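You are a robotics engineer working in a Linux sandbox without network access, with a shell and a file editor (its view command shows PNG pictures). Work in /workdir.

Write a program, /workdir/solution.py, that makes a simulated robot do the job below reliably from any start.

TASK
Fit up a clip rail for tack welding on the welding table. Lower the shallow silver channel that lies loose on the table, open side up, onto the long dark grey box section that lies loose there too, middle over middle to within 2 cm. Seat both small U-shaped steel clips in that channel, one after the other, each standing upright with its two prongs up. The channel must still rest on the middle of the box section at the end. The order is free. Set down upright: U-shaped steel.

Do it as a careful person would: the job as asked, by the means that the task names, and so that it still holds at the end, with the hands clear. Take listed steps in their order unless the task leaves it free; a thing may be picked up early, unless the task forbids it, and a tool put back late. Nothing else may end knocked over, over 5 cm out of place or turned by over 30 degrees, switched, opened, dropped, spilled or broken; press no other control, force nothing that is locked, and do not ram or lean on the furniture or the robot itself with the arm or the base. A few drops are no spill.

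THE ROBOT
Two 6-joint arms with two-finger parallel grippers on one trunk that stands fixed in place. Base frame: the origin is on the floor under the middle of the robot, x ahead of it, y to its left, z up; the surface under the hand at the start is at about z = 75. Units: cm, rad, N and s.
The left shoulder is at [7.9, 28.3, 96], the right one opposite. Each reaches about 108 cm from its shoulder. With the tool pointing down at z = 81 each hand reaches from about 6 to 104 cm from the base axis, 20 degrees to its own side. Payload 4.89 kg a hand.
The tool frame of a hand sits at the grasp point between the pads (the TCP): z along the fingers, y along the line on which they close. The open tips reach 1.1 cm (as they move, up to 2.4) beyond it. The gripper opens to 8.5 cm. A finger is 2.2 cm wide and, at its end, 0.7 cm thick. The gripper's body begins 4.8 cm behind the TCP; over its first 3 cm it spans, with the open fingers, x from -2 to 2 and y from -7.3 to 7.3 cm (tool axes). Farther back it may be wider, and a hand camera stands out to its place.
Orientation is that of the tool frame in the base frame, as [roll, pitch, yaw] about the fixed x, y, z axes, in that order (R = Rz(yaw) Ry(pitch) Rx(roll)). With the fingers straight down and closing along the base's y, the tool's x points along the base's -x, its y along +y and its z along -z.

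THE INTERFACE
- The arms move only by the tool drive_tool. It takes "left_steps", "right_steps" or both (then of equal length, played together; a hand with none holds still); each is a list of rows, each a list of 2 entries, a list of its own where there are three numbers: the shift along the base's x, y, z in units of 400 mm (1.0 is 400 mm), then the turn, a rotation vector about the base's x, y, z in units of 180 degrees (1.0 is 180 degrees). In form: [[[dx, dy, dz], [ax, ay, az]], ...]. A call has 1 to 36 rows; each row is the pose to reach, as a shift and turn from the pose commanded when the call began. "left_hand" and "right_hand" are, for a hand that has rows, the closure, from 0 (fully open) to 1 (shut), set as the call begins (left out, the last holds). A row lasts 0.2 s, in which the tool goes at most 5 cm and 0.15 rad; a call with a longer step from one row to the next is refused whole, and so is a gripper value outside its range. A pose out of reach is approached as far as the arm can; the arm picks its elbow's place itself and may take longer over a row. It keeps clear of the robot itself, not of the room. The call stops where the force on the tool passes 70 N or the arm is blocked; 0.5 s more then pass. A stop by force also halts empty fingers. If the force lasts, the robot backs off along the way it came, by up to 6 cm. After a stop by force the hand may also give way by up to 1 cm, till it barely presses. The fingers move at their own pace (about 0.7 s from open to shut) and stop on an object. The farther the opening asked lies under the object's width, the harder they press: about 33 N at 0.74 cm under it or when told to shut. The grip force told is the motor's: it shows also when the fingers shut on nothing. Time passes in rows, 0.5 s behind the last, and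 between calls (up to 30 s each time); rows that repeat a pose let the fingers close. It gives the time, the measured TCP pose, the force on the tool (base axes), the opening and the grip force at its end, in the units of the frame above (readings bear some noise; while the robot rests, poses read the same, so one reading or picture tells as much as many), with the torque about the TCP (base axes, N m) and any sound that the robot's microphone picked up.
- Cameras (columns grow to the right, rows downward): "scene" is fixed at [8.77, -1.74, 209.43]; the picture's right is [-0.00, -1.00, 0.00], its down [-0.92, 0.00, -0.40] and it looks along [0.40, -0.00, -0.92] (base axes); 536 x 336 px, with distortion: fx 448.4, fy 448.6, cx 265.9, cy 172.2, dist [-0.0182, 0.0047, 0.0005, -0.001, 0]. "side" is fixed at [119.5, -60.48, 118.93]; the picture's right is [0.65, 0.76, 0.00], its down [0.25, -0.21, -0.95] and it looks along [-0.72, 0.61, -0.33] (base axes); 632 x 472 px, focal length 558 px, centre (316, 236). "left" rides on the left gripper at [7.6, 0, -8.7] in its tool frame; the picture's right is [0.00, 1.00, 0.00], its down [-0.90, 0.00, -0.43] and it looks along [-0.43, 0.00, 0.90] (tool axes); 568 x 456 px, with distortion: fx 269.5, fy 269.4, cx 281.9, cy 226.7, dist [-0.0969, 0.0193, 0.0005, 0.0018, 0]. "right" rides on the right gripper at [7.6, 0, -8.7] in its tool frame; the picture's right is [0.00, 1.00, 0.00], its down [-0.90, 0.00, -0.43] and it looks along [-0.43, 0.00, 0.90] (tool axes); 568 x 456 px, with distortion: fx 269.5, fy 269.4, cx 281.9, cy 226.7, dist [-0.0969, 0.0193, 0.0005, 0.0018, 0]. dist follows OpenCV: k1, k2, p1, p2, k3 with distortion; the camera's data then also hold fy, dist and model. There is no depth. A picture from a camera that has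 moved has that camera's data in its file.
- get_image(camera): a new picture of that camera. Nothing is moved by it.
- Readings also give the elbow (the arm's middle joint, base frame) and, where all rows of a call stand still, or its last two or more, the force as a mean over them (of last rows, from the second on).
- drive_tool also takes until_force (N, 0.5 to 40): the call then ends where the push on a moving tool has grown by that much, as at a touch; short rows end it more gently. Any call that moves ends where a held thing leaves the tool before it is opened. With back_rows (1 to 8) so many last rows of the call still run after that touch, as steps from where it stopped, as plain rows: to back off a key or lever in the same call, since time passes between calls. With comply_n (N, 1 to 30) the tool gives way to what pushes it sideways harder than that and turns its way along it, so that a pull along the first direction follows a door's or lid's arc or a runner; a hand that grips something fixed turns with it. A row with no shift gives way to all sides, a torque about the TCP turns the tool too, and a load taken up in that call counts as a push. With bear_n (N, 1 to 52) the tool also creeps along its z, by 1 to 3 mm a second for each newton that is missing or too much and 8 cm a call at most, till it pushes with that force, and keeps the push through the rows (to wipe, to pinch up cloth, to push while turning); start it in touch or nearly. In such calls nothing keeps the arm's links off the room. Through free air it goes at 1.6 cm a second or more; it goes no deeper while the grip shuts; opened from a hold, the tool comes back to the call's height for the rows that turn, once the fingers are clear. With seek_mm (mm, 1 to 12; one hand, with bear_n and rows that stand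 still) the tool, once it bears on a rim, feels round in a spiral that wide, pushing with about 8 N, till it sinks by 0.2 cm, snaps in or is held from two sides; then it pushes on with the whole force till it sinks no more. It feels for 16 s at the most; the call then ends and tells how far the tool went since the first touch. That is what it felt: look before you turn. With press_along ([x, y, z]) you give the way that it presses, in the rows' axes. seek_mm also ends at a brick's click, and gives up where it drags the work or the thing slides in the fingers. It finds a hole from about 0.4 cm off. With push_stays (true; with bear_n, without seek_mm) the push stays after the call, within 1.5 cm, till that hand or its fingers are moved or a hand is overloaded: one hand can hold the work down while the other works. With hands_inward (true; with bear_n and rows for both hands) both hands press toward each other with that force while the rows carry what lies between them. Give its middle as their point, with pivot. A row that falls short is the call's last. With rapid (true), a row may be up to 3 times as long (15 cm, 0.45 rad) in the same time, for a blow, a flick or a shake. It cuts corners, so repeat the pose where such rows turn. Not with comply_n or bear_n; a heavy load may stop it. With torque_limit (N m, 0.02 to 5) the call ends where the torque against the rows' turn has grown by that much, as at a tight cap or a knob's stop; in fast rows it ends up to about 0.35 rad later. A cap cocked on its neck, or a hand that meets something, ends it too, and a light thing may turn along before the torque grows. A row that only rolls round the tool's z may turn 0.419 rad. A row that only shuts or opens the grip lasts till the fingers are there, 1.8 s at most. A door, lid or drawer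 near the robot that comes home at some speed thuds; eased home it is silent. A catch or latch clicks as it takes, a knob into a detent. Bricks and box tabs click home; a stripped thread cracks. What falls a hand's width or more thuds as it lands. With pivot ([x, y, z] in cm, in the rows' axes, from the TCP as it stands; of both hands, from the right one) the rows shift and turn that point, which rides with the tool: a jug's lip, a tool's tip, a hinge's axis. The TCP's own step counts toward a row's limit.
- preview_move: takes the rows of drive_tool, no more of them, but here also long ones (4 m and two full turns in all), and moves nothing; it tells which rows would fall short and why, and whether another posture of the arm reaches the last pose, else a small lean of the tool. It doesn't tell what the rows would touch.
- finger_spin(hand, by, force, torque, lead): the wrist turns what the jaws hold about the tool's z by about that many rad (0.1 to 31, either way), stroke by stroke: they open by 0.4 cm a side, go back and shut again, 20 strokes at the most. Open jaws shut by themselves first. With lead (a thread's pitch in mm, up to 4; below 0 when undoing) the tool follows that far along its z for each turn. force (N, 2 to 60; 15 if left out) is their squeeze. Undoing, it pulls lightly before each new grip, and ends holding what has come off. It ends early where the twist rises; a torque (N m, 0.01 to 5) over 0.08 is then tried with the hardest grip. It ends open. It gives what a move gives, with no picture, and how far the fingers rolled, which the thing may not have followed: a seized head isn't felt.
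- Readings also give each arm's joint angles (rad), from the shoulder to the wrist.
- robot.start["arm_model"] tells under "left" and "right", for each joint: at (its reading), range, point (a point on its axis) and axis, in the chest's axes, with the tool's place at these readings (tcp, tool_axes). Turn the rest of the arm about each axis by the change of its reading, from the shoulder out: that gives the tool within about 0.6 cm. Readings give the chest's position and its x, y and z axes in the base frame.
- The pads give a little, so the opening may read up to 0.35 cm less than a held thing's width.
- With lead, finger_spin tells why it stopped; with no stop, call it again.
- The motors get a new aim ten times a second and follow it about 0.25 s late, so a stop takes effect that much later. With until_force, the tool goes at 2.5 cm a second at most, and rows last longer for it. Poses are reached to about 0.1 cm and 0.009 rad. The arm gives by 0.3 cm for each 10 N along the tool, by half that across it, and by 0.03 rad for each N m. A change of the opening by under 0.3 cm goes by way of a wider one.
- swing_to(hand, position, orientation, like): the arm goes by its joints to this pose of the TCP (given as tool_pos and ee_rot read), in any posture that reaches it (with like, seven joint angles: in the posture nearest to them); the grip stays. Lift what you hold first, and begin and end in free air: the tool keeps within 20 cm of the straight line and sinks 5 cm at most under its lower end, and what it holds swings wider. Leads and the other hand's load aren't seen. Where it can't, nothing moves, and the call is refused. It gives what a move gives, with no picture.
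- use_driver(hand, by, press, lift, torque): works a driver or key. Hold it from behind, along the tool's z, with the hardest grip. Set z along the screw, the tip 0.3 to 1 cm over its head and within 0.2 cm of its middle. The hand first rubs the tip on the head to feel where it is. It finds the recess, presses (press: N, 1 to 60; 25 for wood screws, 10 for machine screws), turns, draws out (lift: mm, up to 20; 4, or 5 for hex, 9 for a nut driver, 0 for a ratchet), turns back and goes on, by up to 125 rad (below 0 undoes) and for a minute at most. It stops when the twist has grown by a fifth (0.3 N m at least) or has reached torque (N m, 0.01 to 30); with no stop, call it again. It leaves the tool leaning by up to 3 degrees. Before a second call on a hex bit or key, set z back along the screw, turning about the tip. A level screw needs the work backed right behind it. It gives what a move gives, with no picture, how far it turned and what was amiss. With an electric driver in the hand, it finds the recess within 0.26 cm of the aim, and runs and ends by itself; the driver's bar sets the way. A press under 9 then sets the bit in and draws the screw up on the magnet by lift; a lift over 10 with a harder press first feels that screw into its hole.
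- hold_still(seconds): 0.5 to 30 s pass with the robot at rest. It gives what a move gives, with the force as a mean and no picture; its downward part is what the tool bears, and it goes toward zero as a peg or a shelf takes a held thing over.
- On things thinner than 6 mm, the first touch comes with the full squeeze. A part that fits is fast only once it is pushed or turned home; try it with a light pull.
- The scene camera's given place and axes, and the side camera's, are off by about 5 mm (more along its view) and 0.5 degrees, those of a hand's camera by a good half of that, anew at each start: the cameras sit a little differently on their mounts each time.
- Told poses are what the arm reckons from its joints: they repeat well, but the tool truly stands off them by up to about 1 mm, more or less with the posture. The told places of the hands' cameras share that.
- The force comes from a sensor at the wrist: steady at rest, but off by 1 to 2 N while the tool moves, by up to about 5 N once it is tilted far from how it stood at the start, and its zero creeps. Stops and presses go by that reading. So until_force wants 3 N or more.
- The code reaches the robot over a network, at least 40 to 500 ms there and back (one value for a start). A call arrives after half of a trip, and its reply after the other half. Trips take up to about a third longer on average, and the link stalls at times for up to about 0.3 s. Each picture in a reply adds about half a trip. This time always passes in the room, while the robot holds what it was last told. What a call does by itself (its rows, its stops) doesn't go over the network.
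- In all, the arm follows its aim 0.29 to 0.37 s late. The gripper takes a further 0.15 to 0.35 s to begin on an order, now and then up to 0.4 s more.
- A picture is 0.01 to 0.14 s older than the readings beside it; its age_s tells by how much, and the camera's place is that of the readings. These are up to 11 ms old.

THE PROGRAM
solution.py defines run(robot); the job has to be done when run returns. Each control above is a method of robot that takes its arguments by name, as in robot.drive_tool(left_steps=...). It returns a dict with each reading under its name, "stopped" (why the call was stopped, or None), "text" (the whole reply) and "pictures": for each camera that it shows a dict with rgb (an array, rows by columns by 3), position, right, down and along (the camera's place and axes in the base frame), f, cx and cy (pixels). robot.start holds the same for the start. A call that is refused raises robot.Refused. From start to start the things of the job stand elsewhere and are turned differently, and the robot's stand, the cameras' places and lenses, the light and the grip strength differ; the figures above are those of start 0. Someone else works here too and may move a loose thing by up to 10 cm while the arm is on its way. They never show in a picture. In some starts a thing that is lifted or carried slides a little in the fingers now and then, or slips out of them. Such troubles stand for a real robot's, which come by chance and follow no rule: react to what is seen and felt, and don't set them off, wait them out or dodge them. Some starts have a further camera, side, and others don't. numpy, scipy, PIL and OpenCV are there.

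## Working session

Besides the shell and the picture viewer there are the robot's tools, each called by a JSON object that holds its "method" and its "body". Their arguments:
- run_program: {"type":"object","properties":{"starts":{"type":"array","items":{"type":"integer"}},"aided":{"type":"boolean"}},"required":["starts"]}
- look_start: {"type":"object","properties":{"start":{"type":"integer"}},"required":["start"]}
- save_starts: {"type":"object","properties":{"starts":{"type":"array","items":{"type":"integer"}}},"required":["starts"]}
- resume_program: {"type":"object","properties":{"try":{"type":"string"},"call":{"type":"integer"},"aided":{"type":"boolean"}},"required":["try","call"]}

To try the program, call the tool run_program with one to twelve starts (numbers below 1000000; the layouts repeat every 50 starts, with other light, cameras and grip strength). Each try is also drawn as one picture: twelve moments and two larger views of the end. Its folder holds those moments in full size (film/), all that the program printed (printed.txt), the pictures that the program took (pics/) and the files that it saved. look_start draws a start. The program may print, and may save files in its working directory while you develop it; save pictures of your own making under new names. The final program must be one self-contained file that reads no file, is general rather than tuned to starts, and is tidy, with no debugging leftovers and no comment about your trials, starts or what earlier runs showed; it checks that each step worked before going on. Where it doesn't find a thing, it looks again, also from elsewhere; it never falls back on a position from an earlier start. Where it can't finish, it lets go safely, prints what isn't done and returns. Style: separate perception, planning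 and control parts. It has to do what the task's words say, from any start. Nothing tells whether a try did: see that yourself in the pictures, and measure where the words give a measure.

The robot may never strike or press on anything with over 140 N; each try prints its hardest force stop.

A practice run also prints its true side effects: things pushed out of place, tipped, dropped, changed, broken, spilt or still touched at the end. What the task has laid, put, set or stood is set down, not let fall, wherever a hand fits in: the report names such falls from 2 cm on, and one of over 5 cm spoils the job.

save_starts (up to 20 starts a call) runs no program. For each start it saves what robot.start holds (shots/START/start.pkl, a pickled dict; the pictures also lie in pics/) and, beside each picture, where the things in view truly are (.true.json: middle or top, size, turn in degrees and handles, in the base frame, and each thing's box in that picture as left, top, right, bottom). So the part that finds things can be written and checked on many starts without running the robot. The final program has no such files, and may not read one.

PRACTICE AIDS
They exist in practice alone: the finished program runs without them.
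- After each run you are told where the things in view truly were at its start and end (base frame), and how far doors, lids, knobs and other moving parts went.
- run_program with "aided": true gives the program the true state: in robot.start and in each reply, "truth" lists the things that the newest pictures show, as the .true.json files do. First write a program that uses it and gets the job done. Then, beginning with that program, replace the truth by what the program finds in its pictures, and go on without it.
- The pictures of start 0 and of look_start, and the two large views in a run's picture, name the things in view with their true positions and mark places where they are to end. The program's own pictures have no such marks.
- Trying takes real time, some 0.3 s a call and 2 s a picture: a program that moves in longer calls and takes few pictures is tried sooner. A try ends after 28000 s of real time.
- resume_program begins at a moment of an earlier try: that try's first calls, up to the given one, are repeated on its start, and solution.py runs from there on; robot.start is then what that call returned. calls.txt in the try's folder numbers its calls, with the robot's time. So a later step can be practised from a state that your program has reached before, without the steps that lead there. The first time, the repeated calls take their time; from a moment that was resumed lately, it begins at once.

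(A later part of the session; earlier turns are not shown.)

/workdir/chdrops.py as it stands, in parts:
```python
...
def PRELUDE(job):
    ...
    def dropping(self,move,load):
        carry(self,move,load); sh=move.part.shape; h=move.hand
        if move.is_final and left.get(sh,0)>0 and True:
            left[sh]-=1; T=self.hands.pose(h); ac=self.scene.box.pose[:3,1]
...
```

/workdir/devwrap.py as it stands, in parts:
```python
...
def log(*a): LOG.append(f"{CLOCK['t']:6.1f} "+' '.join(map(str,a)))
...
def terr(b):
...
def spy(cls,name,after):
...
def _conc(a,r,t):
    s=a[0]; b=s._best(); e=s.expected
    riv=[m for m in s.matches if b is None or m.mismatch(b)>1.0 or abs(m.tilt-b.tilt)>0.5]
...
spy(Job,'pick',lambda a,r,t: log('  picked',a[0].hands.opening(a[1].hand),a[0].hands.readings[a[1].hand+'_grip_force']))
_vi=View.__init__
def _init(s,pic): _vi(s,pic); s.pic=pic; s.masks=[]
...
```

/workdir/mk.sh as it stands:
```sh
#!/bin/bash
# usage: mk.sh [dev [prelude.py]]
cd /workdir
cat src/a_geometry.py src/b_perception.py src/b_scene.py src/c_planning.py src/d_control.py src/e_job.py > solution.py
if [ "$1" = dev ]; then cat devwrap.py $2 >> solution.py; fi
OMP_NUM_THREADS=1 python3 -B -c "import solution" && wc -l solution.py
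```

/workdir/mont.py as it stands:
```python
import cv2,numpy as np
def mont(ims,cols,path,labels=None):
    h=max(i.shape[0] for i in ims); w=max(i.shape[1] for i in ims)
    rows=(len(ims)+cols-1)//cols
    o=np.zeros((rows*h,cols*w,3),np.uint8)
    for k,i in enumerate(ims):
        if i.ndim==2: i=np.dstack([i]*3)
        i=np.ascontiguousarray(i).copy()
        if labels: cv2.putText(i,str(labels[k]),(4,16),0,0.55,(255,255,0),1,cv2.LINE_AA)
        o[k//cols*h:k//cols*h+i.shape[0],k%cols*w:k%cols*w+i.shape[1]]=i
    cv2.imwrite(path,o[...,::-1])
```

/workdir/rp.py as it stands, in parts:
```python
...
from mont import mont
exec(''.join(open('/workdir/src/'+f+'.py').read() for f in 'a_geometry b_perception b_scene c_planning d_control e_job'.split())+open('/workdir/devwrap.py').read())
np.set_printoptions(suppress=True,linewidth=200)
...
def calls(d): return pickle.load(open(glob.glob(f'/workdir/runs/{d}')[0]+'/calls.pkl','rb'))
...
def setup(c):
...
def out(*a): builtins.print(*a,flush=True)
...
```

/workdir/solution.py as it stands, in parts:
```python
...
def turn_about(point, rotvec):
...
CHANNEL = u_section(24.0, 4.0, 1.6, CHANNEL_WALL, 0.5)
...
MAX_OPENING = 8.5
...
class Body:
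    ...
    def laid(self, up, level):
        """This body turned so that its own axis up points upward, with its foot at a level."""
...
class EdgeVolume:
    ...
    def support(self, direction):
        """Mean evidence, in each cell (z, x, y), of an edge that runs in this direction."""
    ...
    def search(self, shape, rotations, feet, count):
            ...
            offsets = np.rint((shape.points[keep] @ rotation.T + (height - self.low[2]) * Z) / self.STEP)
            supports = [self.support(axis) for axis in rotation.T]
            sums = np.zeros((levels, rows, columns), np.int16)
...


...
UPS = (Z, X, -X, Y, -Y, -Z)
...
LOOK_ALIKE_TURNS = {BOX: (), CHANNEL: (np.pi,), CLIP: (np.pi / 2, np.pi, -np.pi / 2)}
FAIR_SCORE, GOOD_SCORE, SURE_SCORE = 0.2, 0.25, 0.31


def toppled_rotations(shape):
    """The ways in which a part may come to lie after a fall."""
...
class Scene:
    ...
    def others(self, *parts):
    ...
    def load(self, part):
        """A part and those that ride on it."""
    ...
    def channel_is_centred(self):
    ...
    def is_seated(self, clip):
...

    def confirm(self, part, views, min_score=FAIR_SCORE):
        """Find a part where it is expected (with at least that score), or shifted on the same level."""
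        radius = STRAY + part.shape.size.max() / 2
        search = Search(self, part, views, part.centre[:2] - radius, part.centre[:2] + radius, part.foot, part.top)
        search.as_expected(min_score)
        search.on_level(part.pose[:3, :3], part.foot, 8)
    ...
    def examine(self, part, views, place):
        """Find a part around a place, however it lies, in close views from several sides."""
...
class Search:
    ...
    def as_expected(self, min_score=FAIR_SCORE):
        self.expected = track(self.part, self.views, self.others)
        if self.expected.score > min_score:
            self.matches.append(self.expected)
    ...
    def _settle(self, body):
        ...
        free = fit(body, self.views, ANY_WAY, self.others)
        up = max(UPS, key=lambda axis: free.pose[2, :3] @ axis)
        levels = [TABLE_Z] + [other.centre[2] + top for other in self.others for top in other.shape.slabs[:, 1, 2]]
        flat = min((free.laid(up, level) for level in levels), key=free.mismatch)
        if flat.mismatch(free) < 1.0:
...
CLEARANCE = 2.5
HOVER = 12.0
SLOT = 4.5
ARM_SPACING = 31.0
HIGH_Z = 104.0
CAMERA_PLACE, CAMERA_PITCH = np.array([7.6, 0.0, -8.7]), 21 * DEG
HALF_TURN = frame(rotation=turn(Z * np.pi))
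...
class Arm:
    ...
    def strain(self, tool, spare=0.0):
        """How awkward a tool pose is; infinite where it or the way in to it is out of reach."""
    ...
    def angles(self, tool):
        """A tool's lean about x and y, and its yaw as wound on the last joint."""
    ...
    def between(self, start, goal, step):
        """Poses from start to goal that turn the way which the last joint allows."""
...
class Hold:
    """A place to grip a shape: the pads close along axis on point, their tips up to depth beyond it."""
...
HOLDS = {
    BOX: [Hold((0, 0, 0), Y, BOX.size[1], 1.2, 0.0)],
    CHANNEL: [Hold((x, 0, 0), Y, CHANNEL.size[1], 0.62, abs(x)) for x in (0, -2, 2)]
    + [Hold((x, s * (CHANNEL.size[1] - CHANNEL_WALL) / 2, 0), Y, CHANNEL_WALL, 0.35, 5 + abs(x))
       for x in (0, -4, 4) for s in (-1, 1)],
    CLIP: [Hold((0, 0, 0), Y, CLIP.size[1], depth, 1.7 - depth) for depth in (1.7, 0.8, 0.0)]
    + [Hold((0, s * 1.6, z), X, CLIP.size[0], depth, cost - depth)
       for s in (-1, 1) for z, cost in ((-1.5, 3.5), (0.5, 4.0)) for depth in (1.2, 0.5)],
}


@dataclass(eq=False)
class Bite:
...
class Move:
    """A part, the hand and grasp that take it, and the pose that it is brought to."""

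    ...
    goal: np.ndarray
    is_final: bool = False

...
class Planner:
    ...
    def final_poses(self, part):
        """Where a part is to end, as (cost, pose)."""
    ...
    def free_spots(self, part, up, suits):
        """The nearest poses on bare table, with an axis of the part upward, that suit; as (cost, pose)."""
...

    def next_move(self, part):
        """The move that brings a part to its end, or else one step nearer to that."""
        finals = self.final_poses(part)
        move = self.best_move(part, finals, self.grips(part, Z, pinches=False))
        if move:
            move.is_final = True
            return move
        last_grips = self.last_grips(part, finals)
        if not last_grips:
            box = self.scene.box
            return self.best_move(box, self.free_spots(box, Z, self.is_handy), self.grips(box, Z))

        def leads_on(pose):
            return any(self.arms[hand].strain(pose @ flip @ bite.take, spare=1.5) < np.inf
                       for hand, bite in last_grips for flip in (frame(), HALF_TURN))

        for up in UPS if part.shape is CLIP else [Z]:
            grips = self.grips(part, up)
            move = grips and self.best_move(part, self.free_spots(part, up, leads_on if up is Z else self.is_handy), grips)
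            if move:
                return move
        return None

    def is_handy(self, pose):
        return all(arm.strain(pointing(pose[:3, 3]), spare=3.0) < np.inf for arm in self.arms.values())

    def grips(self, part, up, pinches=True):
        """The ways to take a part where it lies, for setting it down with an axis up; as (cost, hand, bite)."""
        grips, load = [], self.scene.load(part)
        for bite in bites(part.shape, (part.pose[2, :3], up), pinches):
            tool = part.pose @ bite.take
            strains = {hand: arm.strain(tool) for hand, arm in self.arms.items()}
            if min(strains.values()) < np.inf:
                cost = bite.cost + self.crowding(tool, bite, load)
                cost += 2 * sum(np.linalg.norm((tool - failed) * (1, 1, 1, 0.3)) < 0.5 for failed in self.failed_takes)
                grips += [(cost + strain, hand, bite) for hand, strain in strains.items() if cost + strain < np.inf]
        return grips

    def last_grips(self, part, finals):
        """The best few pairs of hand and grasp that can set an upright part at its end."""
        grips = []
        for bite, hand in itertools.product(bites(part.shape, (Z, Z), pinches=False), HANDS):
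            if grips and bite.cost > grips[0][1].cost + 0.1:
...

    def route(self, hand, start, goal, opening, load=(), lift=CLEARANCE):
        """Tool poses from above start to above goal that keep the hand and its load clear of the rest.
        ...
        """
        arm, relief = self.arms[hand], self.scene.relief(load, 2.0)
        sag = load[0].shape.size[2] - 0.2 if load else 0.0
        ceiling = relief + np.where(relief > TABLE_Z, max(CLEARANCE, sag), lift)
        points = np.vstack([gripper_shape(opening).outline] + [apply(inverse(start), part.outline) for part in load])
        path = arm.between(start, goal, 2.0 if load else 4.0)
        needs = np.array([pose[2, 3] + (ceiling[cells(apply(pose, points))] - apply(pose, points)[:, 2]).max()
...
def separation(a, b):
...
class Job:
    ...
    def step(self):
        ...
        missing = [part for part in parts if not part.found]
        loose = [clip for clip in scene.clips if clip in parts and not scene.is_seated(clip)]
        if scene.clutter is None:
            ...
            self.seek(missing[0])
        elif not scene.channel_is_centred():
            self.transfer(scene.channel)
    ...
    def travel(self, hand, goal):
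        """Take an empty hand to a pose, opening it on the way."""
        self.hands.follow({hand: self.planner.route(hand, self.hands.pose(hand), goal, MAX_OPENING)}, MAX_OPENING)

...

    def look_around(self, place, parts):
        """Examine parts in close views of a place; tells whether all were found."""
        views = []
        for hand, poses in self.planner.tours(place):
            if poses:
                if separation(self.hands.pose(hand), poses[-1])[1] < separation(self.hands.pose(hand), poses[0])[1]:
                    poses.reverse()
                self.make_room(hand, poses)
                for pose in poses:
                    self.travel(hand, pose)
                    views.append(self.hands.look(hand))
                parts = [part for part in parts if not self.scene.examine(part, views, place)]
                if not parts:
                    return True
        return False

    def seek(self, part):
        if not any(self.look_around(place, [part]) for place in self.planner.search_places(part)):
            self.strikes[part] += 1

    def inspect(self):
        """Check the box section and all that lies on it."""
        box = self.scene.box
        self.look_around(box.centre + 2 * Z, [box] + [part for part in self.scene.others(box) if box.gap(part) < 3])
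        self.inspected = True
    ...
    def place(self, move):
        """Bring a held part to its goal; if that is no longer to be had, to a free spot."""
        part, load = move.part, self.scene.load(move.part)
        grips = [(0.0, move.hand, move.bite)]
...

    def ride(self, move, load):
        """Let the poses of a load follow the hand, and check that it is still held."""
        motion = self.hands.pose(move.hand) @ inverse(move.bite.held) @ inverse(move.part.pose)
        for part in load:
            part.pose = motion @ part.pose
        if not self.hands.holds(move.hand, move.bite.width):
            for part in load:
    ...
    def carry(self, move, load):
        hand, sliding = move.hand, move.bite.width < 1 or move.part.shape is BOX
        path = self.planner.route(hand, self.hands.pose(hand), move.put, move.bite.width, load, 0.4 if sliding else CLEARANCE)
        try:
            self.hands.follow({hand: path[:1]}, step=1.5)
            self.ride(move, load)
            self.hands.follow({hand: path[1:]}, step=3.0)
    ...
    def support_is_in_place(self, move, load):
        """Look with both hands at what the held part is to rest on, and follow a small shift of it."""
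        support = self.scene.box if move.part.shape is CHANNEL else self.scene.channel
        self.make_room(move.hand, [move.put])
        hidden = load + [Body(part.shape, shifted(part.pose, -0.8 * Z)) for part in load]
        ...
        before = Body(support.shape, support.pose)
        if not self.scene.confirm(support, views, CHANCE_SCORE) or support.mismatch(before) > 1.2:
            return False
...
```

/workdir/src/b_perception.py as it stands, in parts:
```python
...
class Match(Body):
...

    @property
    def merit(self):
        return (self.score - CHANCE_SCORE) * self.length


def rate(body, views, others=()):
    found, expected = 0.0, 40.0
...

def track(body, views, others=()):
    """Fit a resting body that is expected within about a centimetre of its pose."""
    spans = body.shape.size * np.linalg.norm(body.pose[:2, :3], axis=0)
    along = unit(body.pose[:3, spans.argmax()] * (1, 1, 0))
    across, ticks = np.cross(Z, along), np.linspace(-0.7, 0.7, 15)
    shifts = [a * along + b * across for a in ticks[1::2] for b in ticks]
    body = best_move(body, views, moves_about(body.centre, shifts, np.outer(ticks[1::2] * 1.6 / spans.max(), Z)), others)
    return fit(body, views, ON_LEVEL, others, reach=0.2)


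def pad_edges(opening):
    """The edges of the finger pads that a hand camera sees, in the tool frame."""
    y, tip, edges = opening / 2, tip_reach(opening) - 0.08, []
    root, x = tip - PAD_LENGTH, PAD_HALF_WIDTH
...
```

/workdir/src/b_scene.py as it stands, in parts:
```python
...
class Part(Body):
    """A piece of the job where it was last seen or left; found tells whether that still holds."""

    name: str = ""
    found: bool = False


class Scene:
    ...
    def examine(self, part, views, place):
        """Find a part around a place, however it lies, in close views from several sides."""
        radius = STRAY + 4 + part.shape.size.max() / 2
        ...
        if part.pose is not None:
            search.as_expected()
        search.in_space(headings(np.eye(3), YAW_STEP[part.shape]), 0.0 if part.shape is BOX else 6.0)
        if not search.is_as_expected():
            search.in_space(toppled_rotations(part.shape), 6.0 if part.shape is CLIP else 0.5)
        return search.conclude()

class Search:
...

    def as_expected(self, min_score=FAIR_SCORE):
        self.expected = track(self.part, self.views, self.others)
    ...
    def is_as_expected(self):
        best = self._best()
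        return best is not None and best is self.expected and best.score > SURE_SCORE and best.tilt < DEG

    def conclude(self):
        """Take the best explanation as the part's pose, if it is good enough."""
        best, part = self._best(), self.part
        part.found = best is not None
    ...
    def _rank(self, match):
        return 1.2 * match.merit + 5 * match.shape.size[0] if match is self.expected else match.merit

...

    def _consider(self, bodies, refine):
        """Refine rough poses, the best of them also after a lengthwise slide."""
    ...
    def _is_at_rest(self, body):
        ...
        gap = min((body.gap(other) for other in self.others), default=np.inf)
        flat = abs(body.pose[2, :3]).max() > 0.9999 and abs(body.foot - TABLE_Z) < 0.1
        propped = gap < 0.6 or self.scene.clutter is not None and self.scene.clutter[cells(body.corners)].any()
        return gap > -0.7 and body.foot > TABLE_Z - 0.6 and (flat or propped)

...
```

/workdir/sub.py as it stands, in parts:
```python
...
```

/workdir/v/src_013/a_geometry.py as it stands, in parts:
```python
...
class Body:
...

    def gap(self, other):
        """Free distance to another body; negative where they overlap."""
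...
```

```bash
cd /workdir && export OMP_NUM_THREADS=1 && cat > t_slide.py <<'E'
import re,multiprocessing as mp
from rp import *
def job(d):
    R=[]
    for i,c in enumerate(calls(d)):
        if c['name']!='confirm' or c['part']>1: continue
        sc,V=setup(c); p=sc.parts[c['part']]
        if 'BAD' in terr(p): continue
        s=Search(sc,p,V,p.centre[:2]-1,p.centre[:2]+1,75,76)
        flush=sc.box.gap(sc.channel)<0.3; row=[]
        for dx in (0,-2,2,-4,4,-8,8):
            b=Body(p.shape,p.pose@frame((dx,0,0))); e=track(b,s.views,s.others); m=fit(slide(e,s.views,s.others),s.views,ON_LEVEL,s.others,reach=0.2)
            row.append((m.merit-e.merit,apply(inverse(p.pose),m.centre)[0],e.merit))
        R.append((f'{d}:{i}',p.name,len(V),flush,round(V[0].camera[2,3]-p.top)>17,row))
    return R
if __name__=='__main__':
    ds=[os.path.basename(d) for d in sorted(glob.glob('/workdir/runs/*')) if os.path.exists(d+'/calls.pkl')]
    with mp.Pool(2,maxtasksperchild=1) as P: R=sum(P.map(job,ds,1),[])
    for k in sorted({r[1:5] for r in R}):
        A=np.array([r[5] for r in R if r[1:5]==k]); out(k,len(A),'merit',np.percentile(A[:,0,2],[0,50,100]).round())
        f=abs(A[:,0,1])>1.0; out('  false slides gain',np.sort(A[f,0,0]).round())
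        for j,dx in enumerate((-2,2,-4,4,-8,8),1):
            ok=abs(A[:,j,1]-dx)>1.2; out(f'  dx {dx} noticed {ok.mean():.2f} gain',np.percentile(A[ok,j,0],[0,10,50]).round() if ok.any() else '')
E
time python3 t_slide.py
```

```text
('box section', 2, np.False_, False) 14 merit [  1.  34. 121.]
  false slides gain []
  dx -2 noticed 1.00 gain [-6. -4. -0.]
  dx 2 noticed 1.00 gain [-3. -2. 18.]
  dx -4 noticed 1.00 gain [14. 14. 31.]
  dx 4 noticed 0.50 gain [49. 52. 58.]
  dx -8 noticed 0.50 gain [59. 59. 71.]
  dx 8 noticed 0.43 gain [67. 68. 73.]
('box section', 2, np.False_, True) 12 merit [ 86. 141. 181.]
  false slides gain []
  dx -2 noticed 1.00 gain [ 1. 13. 57.]
  dx 2 noticed 1.00 gain [ 1.  1. 14.]
  dx -4 noticed 1.00 gain [54. 62. 67.]
  dx 4 noticed 1.00 gain [52. 53. 60.]
  dx -8 noticed 1.00 gain [72. 76. 90.]
  dx 8 noticed 1.00 gain [57. 66. 82.]
('channel', 1, np.False_, False) 52 merit [293. 572. 900.]
  false slides gain []
  dx -2 noticed 0.58 gain [-47.  23.  85.]
  dx 2 noticed 0.54 gain [-92. -29.  73.]
  dx -4 noticed 0.62 gain [-50. -26.  88.]
  dx 4 noticed 0.54 gain [-64. -12. 102.]
  dx -8 noticed 0.73 gain [12. 38. 98.]
  dx 8 noticed 0.54 gain [ 28.  50. 129.]
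('channel', 1, np.False_, True) 54 merit [294. 616. 851.]
  false slides gain []
  dx -2 noticed 1.00 gain [ 59.  82. 115.]
  dx 2 noticed 1.00 gain [ 28.  84. 113.]
  dx -4 noticed 1.00 gain [-17.  97. 160.]
  dx 4 noticed 1.00 gain [ -7. 102. 157.]
  dx -8 noticed 1.00 gain [  4.  26. 184.]
  dx 8 noticed 0.98 gain [  6.  50. 221.]
('channel', 1, np.True_, False) 4 merit [217. 479. 680.]
  false slides gain [-118.]
  dx -2 noticed 0.50 gain [-109.  -90.  -11.]
  dx 2 noticed 0.75 gain [ 81.  86. 104.]
  dx -4 noticed 0.75 gain [-1. 11. 63.]
  dx 4 noticed 1.00 gain [-23.  13. 115.]
  dx -8 noticed 1.00 gain [ 37.  51. 149.]
  dx 8 noticed 0.75 gain [16. 32. 94.]
('channel', 1, np.True_, True) 1 merit [669. 669. 669.]
  false slides gain []
  dx -2 noticed 1.00 gain [112. 112. 112.]
  dx 2 noticed 1.00 gain [85. 85. 85.]
  dx -4 noticed 1.00 gain [179. 179. 179.]
  dx 4 noticed 1.00 gain [137. 137. 137.]
  dx -8 noticed 1.00 gain [228. 228. 228.]
  dx 8 noticed 1.00 gain [204. 204. 204.]
('channel', 2, np.True_, False) 12 merit [483. 652. 937.]
  false slides gain []
  dx -2 noticed 1.00 gain [ 45. 117. 165.]
  dx 2 noticed 0.83 gain [ 57. 115. 142.]
  dx -4 noticed 1.00 gain [105. 161. 223.]
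  dx 4 noticed 0.92 gain [106. 160. 206.]
  dx -8 noticed 1.00 gain [ 28.  49. 228.]
  dx 8 noticed 0.92 gain [-11. 143. 381.]
('channel', 2, np.True_, True) 13 merit [134. 620. 952.]
  false slides gain []
  dx -2 noticed 0.92 gain [ 58. 133. 177.]
  dx 2 noticed 0.92 gain [ 38. 100. 148.]
  dx -4 noticed 0.92 gain [ 42. 120. 239.]
  dx 4 noticed 0.69 gain [ 76. 168. 208.]
  dx -8 noticed 1.00 gain [ 46.  75. 304.]
  dx 8 noticed 0.85 gain [ 38.  68. 184.]
real	0m22.320s
user	0m39.262s
sys	0m2.435s
```

```bash
cd /workdir && export OMP_NUM_THREADS=1 && python3 - <<'E'
from sub import *
# geometry
sub('a','''    def gap(self, other):''','''    @property
    def lies_flat(self):
        return abs(self.pose[2, :3]).max() > np.cos(DEG)

    def gap(self, other):''')
# perception
cut('p','''def track(body''','''def pad_edges''','''def track(body, views, others=()):
    """Fit a resting body that is expected within about a centimetre of its pose, or farther lengthwise."""
    spans = body.shape.size * np.linalg.norm(body.pose[:2, :3], axis=0)
    along = unit(body.pose[:3, spans.argmax()] * (1, 1, 0))
    across, ticks = np.cross(Z, along), np.linspace(-0.7, 0.7, 15)
    shifts = [a * along + b * across for a in ticks[1::2] for b in ticks]
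    moves = moves_about(body.centre, shifts, np.outer(ticks[1::2] * 1.6 / spans.max(), Z))
    near = fit(best_move(body, views, moves, others), views, ON_LEVEL, others, reach=0.2)
    slid = fit(slide(near, views, others), views, ON_LEVEL, others, reach=0.2)
    return slid if slid.merit > near.merit + 20 else near


''')
# scene
sub('s','''    """A piece of the job where it was last seen or left; found tells whether that still holds."""

    name: str = ""
    found: bool = False
''','''    """A piece of the job where it was last seen or left; found tells whether that still holds."""

    name: str = ""
    found: bool = False
    has_fallen: bool = False
''')
sub('s','''        """Find a part around a place, however it lies, in close views from several sides."""''',
'''        """Find a part around a place, however it lies, in close views; tells whether they leave no doubt."""''')
sub('s','''            search.as_expected()
''','''            search.as_expected(CHANCE_SCORE if part.shape is BOX else FAIR_SCORE)
''')
sub('s','''6.0 if part.shape is CLIP else 0.5)
        return search.conclude()''','''6.0 if part.shape is CLIP else 0.5)
        return search.conclude() and part.lies_flat and (search.best is search.expected or search.best.score > SURE_SCORE)''')
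sub('s','''    def as_expected(self, min_score=FAIR_SCORE):''','''    @property
    def best(self):
        good = [match for match in self.matches if match.score > GOOD_SCORE or match is self.expected]
        return max(good, key=self._rank, default=None)

    def as_expected(self, min_score):''')
sub('s','''        best = self._best()
        return best is not None and best is self.expected and best.score > SURE_SCORE and best.tilt < DEG''','''        best = self.best
        return best is not None and best is self.expected and best.score > SURE_SCORE and best.tilt < DEG''')
sub('s','self._best(), self.part','self.best, self.part')
cut('s','''        return 1.2 * match.merit''','''    def _consider''','''        """A match's merit, weighted by how likely its pose was beforehand."""
        merit = match.merit * (1.0 if match.lies_flat else 0.75)
        return 1.2 * merit + 5 * match.shape.size[0] if match is self.expected and match.lies_flat else merit

''')
sub('s','''        flat = abs(body.pose[2, :3]).max() > 0.9999 and abs(body.foot - TABLE_Z) < 0.1
''','''        on_table = body.lies_flat and abs(body.foot - TABLE_Z) < 0.1
''')
sub('s','(flat or propped)','(on_table or propped)')
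open('devwrap.py','a').write('')
sub('devwrap.py','b=s._best()','b=s.best')
sub('devwrap.py','''_vi=View.__init__''','''FT={}
def _ft(h,hand): return np.array(h.readings[hand+'_contact_force']),np.array(h.readings[hand+'_ft_torque'])
_f2=Hands.feel_to
def _feel(s,hand,goal,step):
    if step==0.5: FT[hand]=_ft(s,hand)
    return _f2(s,hand,goal,step)
Hands.feel_to=_feel
def _ride(a,r,t):
    m=a[1]; f,q=_ft(a[0].hands,m.hand)
    log('   ride',(f-FT[m.hand][0]).round(1),(q-FT[m.hand][1]).round(3),a[0].hands.opening(m.hand),terr(m.part).replace('BAD','off'))
spy(Job,'ride',_ride)
_vi=View.__init__''')
E
grep -n "_best\|spy(Job" src/* devwrap.py tv.py rp.py
```

```text
devwrap.py:45:spy(Job,'set_down',lambda a,r,t: log('  set_down',r,f'dz {a[0].hands.pose(a[1].hand)[2,3]-a[1].put[2,3]:.2f}',terr(a[1].part)))
devwrap.py:46:spy(Job,'pick',lambda a,r,t: log('  picked',a[0].hands.opening(a[1].hand),a[0].hands.readings[a[1].hand+'_grip_force']))
devwrap.py:57:spy(Job,'ride',_ride)
```

```bash
cd /workdir && export OMP_NUM_THREADS=1 && python3 - <<'E'
from sub import *
sub('s',' if match is self.expected and match.lies_flat else merit',' if match is self.expected else merit')
sub('s','FAIR_SCORE, GOOD_SCORE, SURE_SCORE = 0.2, 0.25, 0.31','GOOD_SCORE, SURE_SCORE = 0.25, 0.31')
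sub('s','''    def confirm(self, part, views, min_score=FAIR_SCORE):
        """Find a part where it is expected (with at least that score), or shifted on the same level."""''','''    def confirm(self, part, views):
        """Find a part where it is expected, or shifted on the same level."""''')
sub('s','search.as_expected(min_score)','search.as_expected()')
sub('s','search.as_expected(CHANCE_SCORE if part.shape is BOX else FAIR_SCORE)','search.as_expected()')
sub('s','def as_expected(self, min_score):','def as_expected(self):')
sub('s','self.expected.score > min_score','self.expected.score > CHANCE_SCORE')
sub('e','self.scene.confirm(support, views, CHANCE_SCORE)','self.scene.confirm(support, views)')

# planning
sub('c','''    BOX: [Hold((0, 0, 0), Y, BOX.size[1], 1.2, 0.0)],
''','')
sub('c','''       for x in (0, -4, 4) for s in (-1, 1)],''','''       for x in (0, -4, 4) for s in (-1, 1)]
    + [Hold((0, 0, 0), Z, CHANNEL.size[2], 0.0, 3.0)],''')
sub('c','''for depth in (1.2, 0.5)],
}
''','''for depth in (1.2, 0.5)],
}
# The axes that may point upward at a stopover; a channel that is left leaning tips onto its back.
STOPOVER_UPS = {CHANNEL: (Z, unit(Z + Y), unit(Z - Y)), CLIP: UPS}
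''')
sub('c','''    """A part, the hand and grasp that take it, and the pose that it is brought to."""''','''    """A part, the hand and grasp that take it, and its goal: on a support, or at a stopover on the table."""''')
sub('c','    is_final: bool = False','    support: Part = None')
cut('c','''    def next_move(self, part):''','''    def is_handy''','''    def next_move(self, part):
        """The move that brings a part to its end, or else one step nearer to that."""
        return self.final_move(part, self.grips(part, Z, pinches=False)) or self.stopover(part) or self.clearing(part)

    def final_move(self, part, grips):
        move = self.best_move(part, self.final_poses(part), grips)
        if move:
            move.support = self.scene.box if part.shape is CHANNEL else self.scene.channel
        return move

    def stopover(self, part):
        """A move that leaves a part upright where a hand can take it on, or at least turns it over."""
        last_grips = self.last_grips(part)

        def leads_on(pose):
            return any(self.arms[hand].strain(pose @ flip @ bite.take, spare=1.5) < np.inf
                       for hand, bite in last_grips for flip in (frame(), HALF_TURN))

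        for up in STOPOVER_UPS[part.shape] if last_grips else ():
            grips = self.grips(part, up)
            move = grips and self.best_move(part, self.free_spots(part, up, leads_on if up is Z else self.is_handy), grips)
            if move:
                return move
        return None

    def clearing(self, part):
        """A move that takes a clip out of the way of a part or of the box section."""
        for clip in self.scene.clips:
            if clip is not part and clip.found and min(clip.gap(part), clip.gap(self.scene.box)) < 4:
                up = nearest_up(clip)
                move = self.best_move(clip, self.free_spots(clip, up, self.is_handy), self.grips(clip, up))
                if move:
                    return move
        return None

    def diverted(self, move, may_finish):
        """Another goal for a part in the hand: on its support where that is now, or else on a free spot."""
        part, arm, grips = move.part, self.arms[move.hand], [(0.0, move.hand, move.bite)]

        def suits(pose):
            return np.linalg.norm((pose - move.goal)[:2, 3]) > 6 and arm.strain(pose @ move.bite.held) < np.inf

        final = may_finish and move.support and move.support.found and self.final_move(part, grips)
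        return final or self.best_move(part, self.free_spots(part, move.goal[2, :3], suits), grips) or move

''')
sub('c','''    def last_grips(self, part, finals):''','''    def last_grips(self, part):''')
sub('c','''        grips = []
        for bite, hand''','''        grips, finals = [], self.final_poses(part)
        for bite, hand''')
sub('s','''        up = max(UPS, key=lambda axis: free.pose[2, :3] @ axis)
''','')
sub('s','free.laid(up, level)','free.laid(nearest_up(free), level)')
sub('s','''def toppled_rotations(shape):''','''def nearest_up(body):
    """The own axis of a body that points most nearly upward."""
    return max(UPS, key=lambda axis: body.pose[2, :3] @ axis)


def toppled_rotations(shape):''')
cut('c','''    def route(self''','''        arm, relief = ''','''    def crosswise(self, move, start):
        """A way point over the box section at which the channel still lies askew, and so cannot roll off it."""
        arm = self.arms[move.hand]
        poses = [turn_about(move.goal[:3, 3], Z * yaw) @ move.put for yaw in (-SKEW, SKEW)]
        poses = [pose for pose in poses if move.support is self.scene.box and arm.strain(pose) < np.inf
                 and np.linalg.norm((start - move.put)[:2, 3]) > 3]
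        return sorted(poses, key=lambda pose: abs(arm.angles(pose)[2] - arm.angles(start)[2]))[:1]

    def route(self, hand, poses, opening, load=(), lift=CLEARANCE):
        """Tool poses that pass above the given ones and keep the hand and its load clear of the rest.

        An empty hand keeps to the straight line where it can; a load stays low, yet clears
        what is in the way even if it sags to the finger tips.
        """
''')
sub('c','apply(inverse(start), part.outline)','apply(inverse(poses[0]), part.outline)')
sub('c','''        path = arm.between(start, goal, 2.0 if load else 4.0)''','''        path = [pose for a, b in zip(poses, poses[1:]) for pose in arm.between(a, b, 2.0 if load else 4.0)]''')
sub('c','SLOT = 4.5\n','SLOT = 4.5\nSKEW = 25 * DEG\n')

# job
sub('e','self.planner.route(hand, self.hands.pose(hand), goal, MAX_OPENING)','self.planner.route(hand, [self.hands.pose(hand), goal], MAX_OPENING)')
sub('e','if clip in parts and not scene.is_seated(clip)]','if clip in parts and (clip.has_fallen or not scene.is_seated(clip))]')
sub('e','''        elif not scene.channel_is_centred():''','''        elif scene.channel.has_fallen or not scene.channel_is_centred():''')
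cut('e','''    def look_around(self''','''    def inspect''','''    def look_around(self, place, parts):
        """Examine parts in close views of a place, from more sides as long as there is doubt."""
        views = []
        for hand, poses in self.planner.tours(place):
            if poses and parts:
                if separation(self.hands.pose(hand), poses[-1])[1] < separation(self.hands.pose(hand), poses[0])[1]:
                    poses.reverse()
                self.make_room(hand, poses)
                for pose in poses:
                    self.travel(hand, pose)
                    views.append(self.hands.look(hand))
                parts = [part for part in parts if not self.scene.examine(part, views, place)]

    def seek(self, part):
        """Look for a part where it was, checking what it may have pushed there, and then elsewhere."""
        neighbours = [other for other in self.scene.others(part) if part.pose is not None and part.gap(other) < 5]
        for place in self.planner.search_places(part):
            self.look_around(place, [other for other in self.scene.parts if other is part or other in neighbours])
            if part.found:
                return
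            neighbours = []
        self.strikes[part] += 1

''')
cut('e','''        part, load = move.part, self.scene.load(move.part)''','''    def ride(''','''        load = self.scene.load(move.part)
        self.ride(move, load)
        for attempt in range(8):
            self.carry(move, load)
            if not move.support or self.support_is_in_place(move, load):
                if self.set_down(move, load):
                    return
                if move.support:
                    move.support.found = False
            move = self.planner.diverted(move, may_finish=attempt < 4)
            self.make_room(move.hand, [move.put])
        raise Setback(f"there was no place to set the {move.part.name} down")

''')
sub('e','''            for part in load:
                part.found = False
            raise''','''            for part in load:
                part.found, part.has_fallen = False, True
            raise''')
cut('e','''        hand, sliding = move.hand''','''        try:
            self.hands.follow({hand: path[:1]}''','''        """Take a held part to above its goal; one that is only pinched by a wall skims the table."""
        hand, start = move.hand, self.hands.pose(move.hand)
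        path = self.planner.route(hand, [start, *self.planner.crosswise(move, start), move.put], move.bite.width,
                                  load, 0.4 if move.bite.width < 1 else CLEARANCE)
''')
sub('e','''        support = self.scene.box if move.part.shape is CHANNEL else self.scene.channel
''','''        support = move.support
''')
sub('e','''            part.pose = motion @ part.pose
        hands.grip(''','''            part.pose, part.has_fallen = motion @ part.pose, False
        move.part.found = move.part.lies_flat
        hands.grip(''')
for f in ('devwrap.py','drops.py','chdrops.py'):
    s=open(f).read().replace('.is_final','.support'); open(f,'w').write(s)
E
./mk.sh dev; grep -n "is_final" solution.py
```

```text
1563 solution.py
```

{"method": "run_program", "body": {"starts": [19,21,22,23,24,25,26,27], "aided": true}}

```text
start 19: the program ran to its end; ended at 150 s after 80 calls; force stops 0; side effects: none; picture: runs/014_start19/film.png
truly, at the start (base frame, cm): 240 mm steel channel middle [72.0, -8.4, 75.8], turned -90.0 degrees; 300 mm box section offcut middle [51.9, -18.4, 77.0], turned 78.0 degrees; u-shaped spacer middle [46.6, 3.8, 77.1], turned 150.0 degrees; u-shaped spacer middle [48.8, 9.4, 77.1], turned 114.0 degrees; locking pliers middle [91.9, 30.7, 75.8], turned 167.0 degrees; locking pliers lever middle [94.0, 31.0, 75.8], turned to 0.0 degrees (shut 0.0, open 30.0); tube handle middle [78.4, -43.5, 76.4], turned -148.0 degrees
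truly, at the end (base frame, cm): 240 mm steel channel middle [51.9, -18.4, 79.8], turned -102.0 degrees; 300 mm box section offcut middle [51.9, -18.4, 77.0], turned 78.0 degrees; u-shaped spacer middle [50.7, -22.8, 81.4], turned 168.0 degrees; u-shaped spacer middle [52.7, -13.9, 81.4], turned 167.0 degrees; tube handle middle [78.4, -43.5, 76.4], turned -148.0 degrees
truly, parts that move: locking pliers lever turns from 0 (shut) to 30 (open) degrees: 0 at the start, 0 to 0 on the way, 0 at the end
The clip rail is fitted up.

start 21: the program ran to its end; ended at 216 s after 103 calls; force stops 0; side effects: none; picture: runs/014_start21/film.png
truly, at the start (base frame, cm): 240 mm steel channel middle [77.2, -9.7, 75.8], turned -90.0 degrees; 300 mm box section offcut middle [53.4, 1.1, 77.0], turned 16.0 degrees; u-shaped spacer middle [46.1, 34.6, 77.1], turned 64.0 degrees; u-shaped spacer middle [43.4, -28.7, 77.1], turned 152.0 degrees; locking pliers middle [86.9, 30.7, 75.8], turned 167.0 degrees; locking pliers lever middle [89.0, 31.0, 75.8], turned to 0.0 degrees (shut 0.0, open 30.0); tube handle middle [73.4, -43.5, 76.4], turned -148.0 degrees
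truly, at the end (base frame, cm): 240 mm steel channel middle [53.4, 1.0, 79.8], turned -164.0 degrees; 300 mm box section offcut middle [53.4, 1.1, 77.0], turned 16.0 degrees; u-shaped spacer middle [57.6, 2.2, 81.4], turned -74.0 degrees; u-shaped spacer middle [49.0, -0.5, 81.4], turned -74.0 degrees; tube handle middle [73.4, -43.5, 76.4], turned -148.0 degrees
truly, parts that move: locking pliers lever turns from 0 (shut) to 30 (open) degrees: 0 at the start, 0 to 0 on the way, 0 at the end; locking pliers lever turns from 0 (shut) to 30 (open) degrees: 0 at the start, 0 to 0 on the way, 0 at the end; locking pliers lever turns from 0 (shut) to 30 (open) degrees: 0 at the start, 0 to 0 on the way, 0 at the end
The clip rail is fitted up.

start 22: the program ran to its end; ended at 219 s after 100 calls; force stops 0; side effects: none; picture: runs/014_start22/film.png
truly, at the start (base frame, cm): 240 mm steel channel middle [90.0, -10.4, 75.8], turned -90.0 degrees; 300 mm box section offcut middle [65.5, -15.4, 77.0], turned 30.0 degrees; u-shaped spacer middle [46.3, 13.5, 77.1], turned 77.0 degrees; u-shaped spacer middle [56.6, -0.6, 77.1], turned 64.0 degrees; tube handle middle [78.3, -43.6, 76.4], turned -148.0 degrees
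truly, at the end (base frame, cm): 240 mm steel channel middle [65.2, -15.5, 79.8], turned -150.0 degrees; 300 mm box section offcut middle [65.5, -15.4, 77.0], turned 30.0 degrees; u-shaped spacer middle [61.1, -17.7, 81.4], turned 120.0 degrees; u-shaped spacer middle [69.0, -13.2, 81.4], turned -61.0 degrees; tube handle middle [78.3, -43.6, 76.4], turned -148.0 degrees; locking pliers middle [92.0, 30.7, 75.8], turned 167.0 degrees; locking pliers lever middle [94.0, 30.9, 75.8], turned to 0.0 degrees (shut 0.0, open 30.0)
truly, parts that move: locking pliers lever turns from 0 (shut) to 30 (open) degrees: 0 at the start, 0 to 0 on the way, 0 at the end; locking pliers lever turns from 0 (shut) to 30 (open) degrees: 0 at the start, 0 to 0 on the way, 0 at the end; locking pliers lever turns from 0 (shut) to 30 (open) degrees: 0 at the start, 0 to 0 on the way, 0 at the end; locking pliers lever turns from 0 (shut) to 30 (open) degrees: 0 at the start, 0 to 0 on the way, 0 at the end
Looking again: the clip slipped out of the fingers.
The clip rail is fitted up.

start 23: the program ran to its end; ended at 145 s after 78 calls; force stops 0; side effects: none; picture: runs/014_start23/film.png
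truly, at the start (base frame, cm): 240 mm steel channel middle [83.4, -4.0, 75.8], turned -90.0 degrees; 300 mm box section offcut middle [54.4, 12.9, 77.0], turned -149.0 degrees; u-shaped spacer middle [74.8, 8.7, 77.1], turned -60.0 degrees; u-shaped spacer middle [65.5, -2.1, 77.1], turned -134.0 degrees; locking pliers middle [92.0, 25.7, 75.8], turned 167.0 degrees; locking pliers lever middle [94.0, 25.9, 75.8], turned to 0.0 degrees (shut 0.0, open 30.0); tube handle middle [78.3, -48.6, 76.4], turned -148.0 degrees
truly, at the end (base frame, cm): 240 mm steel channel middle [54.6, 13.2, 79.8], turned -150.0 degrees; 300 mm box section offcut middle [54.4, 12.9, 77.0], turned -149.0 degrees; u-shaped spacer middle [50.8, 11.1, 81.4], turned -60.0 degrees; u-shaped spacer middle [58.6, 15.6, 81.4], turned -60.0 degrees
truly, parts that move: locking pliers lever turns from 0 (shut) to 30 (open) degrees: 0 at the start, 0 to 0 on the way, 0 at the end; locking pliers lever turns from 0 (shut) to 30 (open) degrees: 0 at the start, 0 to 0 on the way, 0 at the end; locking pliers lever turns from 0 (shut) to 30 (open) degrees: 0 at the start, 0 to 0 on the way, 0 at the end; locking pliers lever turns from 0 (shut) to 30 (open) degrees: 0 at the start, 0 to 0 on the way, 0 at the end
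The clip rail is fitted up.

start 24: the program ran to its end; ended at 147 s after 79 calls; force stops 0; side effects: none; picture: runs/014_start24/film.png
truly, at the start (base frame, cm): 240 mm steel channel middle [88.2, -1.2, 75.8], turned -90.0 degrees; 300 mm box section offcut middle [72.1, -11.4, 77.0], turned 62.0 degrees; u-shaped spacer middle [52.8, 8.2, 77.1], turned 168.0 degrees; u-shaped spacer middle [47.5, -28.4, 77.1], turned 149.0 degrees; locking pliers middle [92.0, 30.7, 75.8], turned 167.0 degrees; tube handle middle [78.3, -43.6, 76.4], turned -148.0 degrees; locking pliers lever middle [94.0, 30.9, 75.8], turned to 0.0 degrees (shut 0.0, open 30.0)
truly, at the end (base frame, cm): 240 mm steel channel middle [71.9, -11.9, 79.8], turned -118.0 degrees; 300 mm box section offcut middle [72.1, -11.4, 77.0], turned 62.0 degrees; u-shaped spacer middle [73.8, -7.9, 81.4], turned 152.0 degrees; u-shaped spacer middle [69.5, -15.8, 81.4], turned 152.0 degrees; tube handle middle [78.3, -43.6, 76.4], turned -148.0 degrees
truly, parts that move: locking pliers lever turns from 0 (shut) to 30 (open) degrees: 0 at the start, 0 to 0 on the way, 0 at the end; locking pliers lever turns from 0 (shut) to 30 (open) degrees: 0 at the start, 0 to 0 on the way, 0 at the end; locking pliers lever turns from 0 (shut) to 30 (open) degrees: 0 at the start, 0 to 0 on the way, 0 at the end; locking pliers lever turns from 0 (shut) to 30 (open) degrees: 0 at the start, 0 to 0 on the way, 0 at the end
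The clip rail is fitted up.

start 25: the program ran to its end; ended at 173 s after 80 calls; force stops 0; side effects: none; picture: runs/014_start25/film.png
truly, at the start (base frame, cm): 240 mm steel channel middle [92.0, -8.8, 75.8], turned -90.0 degrees; 300 mm box section offcut middle [55.3, -0.2, 77.0], turned 47.0 degrees; u-shaped spacer middle [76.3, 4.2, 77.1], turned -19.0 degrees; u-shaped spacer middle [80.0, -21.9, 77.1], turned -143.0 degrees; tube handle middle [83.3, -43.6, 76.4], turned -148.0 degrees
truly, at the end (base frame, cm): 240 mm steel channel middle [55.2, -0.2, 79.8], turned -133.0 degrees; 300 mm box section offcut middle [55.3, -0.2, 77.0], turned 47.0 degrees; u-shaped spacer middle [52.1, -3.5, 81.4], turned -43.0 degrees; u-shaped spacer middle [58.1, 3.3, 81.4], turned 136.0 degrees
truly, parts that move: locking pliers lever turns from 0 (shut) to 30 (open) degrees: 0 at the start, 0 to 0 on the way, 0 at the end; locking pliers lever turns from 0 (shut) to 30 (open) degrees: 0 at the start, 0 to 0 on the way, 0 at the end; locking pliers lever turns from 0 (shut) to 30 (open) degrees: 0 at the start, 0 to 0 on the way, 0 at the end; locking pliers lever turns from 0 (shut) to 30 (open) degrees: 0 at the start, 0 to 0 on the way, 0 at the end
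The clip rail is fitted up.

start 26: the program ran to its end; ended at 184 s after 80 calls; force stops 0; side effects: none; picture: runs/014_start26/film.png
truly, at the start (base frame, cm): 240 mm steel channel middle [68.3, -5.2, 75.8], turned -90.0 degrees; 300 mm box section offcut middle [54.5, 0.9, 77.0], turned -93.0 degrees; u-shaped spacer middle [68.5, 17.4, 77.1], turned 160.0 degrees; u-shaped spacer middle [62.8, -8.0, 77.1], turned -25.0 degrees; tube handle middle [73.3, -38.6, 76.4], turned -148.0 degrees; locking pliers middle [87.0, 35.7, 75.8], turned 167.0 degrees; locking pliers lever middle [89.0, 35.9, 75.8], turned to 0.0 degrees (shut 0.0, open 30.0)
truly, at the end (base frame, cm): 240 mm steel channel middle [54.5, 0.8, 79.8], turned -93.0 degrees; 300 mm box section offcut middle [54.5, 0.9, 77.0], turned -93.0 degrees; u-shaped spacer middle [54.7, 5.2, 81.4], turned 178.0 degrees; u-shaped spacer middle [54.1, -3.6, 81.4], turned -3.0 degrees; tube handle middle [73.3, -38.6, 76.4], turned -148.0 degrees
truly, parts that move: locking pliers lever turns from 0 (shut) to 30 (open) degrees: 0 at the start, 0 to 0 on the way, 0 at the end; locking pliers lever turns from 0 (shut) to 30 (open) degrees: 0 at the start, 0 to 0 on the way, 0 at the end; locking pliers lever turns from 0 (shut) to 30 (open) degrees: 0 at the start, 0 to 0 on the way, 0 at the end; tube tote handle turns from 0 (shut) to 95 (open) degrees: 0 at the start, 0 to 0 on the way, 0 at the end; locking pliers lever turns from 0 (shut) to 30 (open) degrees: 0 at the start, 0 to 0 on the way, 0 at the end
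The clip rail is fitted up.

start 27: the program ran to its end; ended at 271 s after 128 calls; force stops 0; side effects: none; picture: runs/014_start27/film.png
truly, at the start (base frame, cm): 240 mm steel channel middle [88.2, 10.5, 75.8], turned -90.0 degrees; 300 mm box section offcut middle [79.0, -20.1, 77.0], turned -23.0 degrees; u-shaped spacer middle [58.0, -7.9, 77.1], turned -85.0 degrees; u-shaped spacer middle [49.7, -32.0, 77.1], turned -158.0 degrees; tube handle middle [78.4, -43.5, 76.4], turned -148.0 degrees
truly, at the end (base frame, cm): 240 mm steel channel middle [78.8, -20.2, 79.8], turned -23.0 degrees; 300 mm box section offcut middle [79.0, -20.1, 77.0], turned -23.0 degrees; u-shaped spacer middle [82.7, -21.9, 81.4], turned -113.0 degrees; u-shaped spacer middle [74.5, -18.4, 81.4], turned -113.0 degrees; tube handle middle [78.4, -43.5, 76.4], turned -148.0 degrees; locking pliers middle [91.9, 30.7, 75.8], turned 167.0 degrees; locking pliers lever middle [94.0, 31.0, 75.8], turned to 0.0 degrees (shut 0.0, open 30.0)
truly, parts that move: locking pliers lever turns from 0 (shut) to 30 (open) degrees: 0 at the start, 0 to 0 on the way, 0 at the end; locking pliers lever turns from 0 (shut) to 30 (open) degrees: 0 at the start, 0 to 0 on the way, 0 at the end; locking pliers lever turns from 0 (shut) to 30 (open) degrees: 0 at the start, 0 to 0 on the way, 0 at the end; locking pliers lever turns from 0 (shut) to 30 (open) degrees: 0 at the start, 0 to 0 on the way, 0 at the end; locking pliers lever turns from 0 (shut) to 30 (open) degrees: 0 at the start, 0 to 0 on the way, 0 at the end
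Looking again: the channel slipped out of the fingers.
Looking again: the channel is not where it was.
Looking again: the clip slipped out of the fingers.
The clip rail is fitted up.
```

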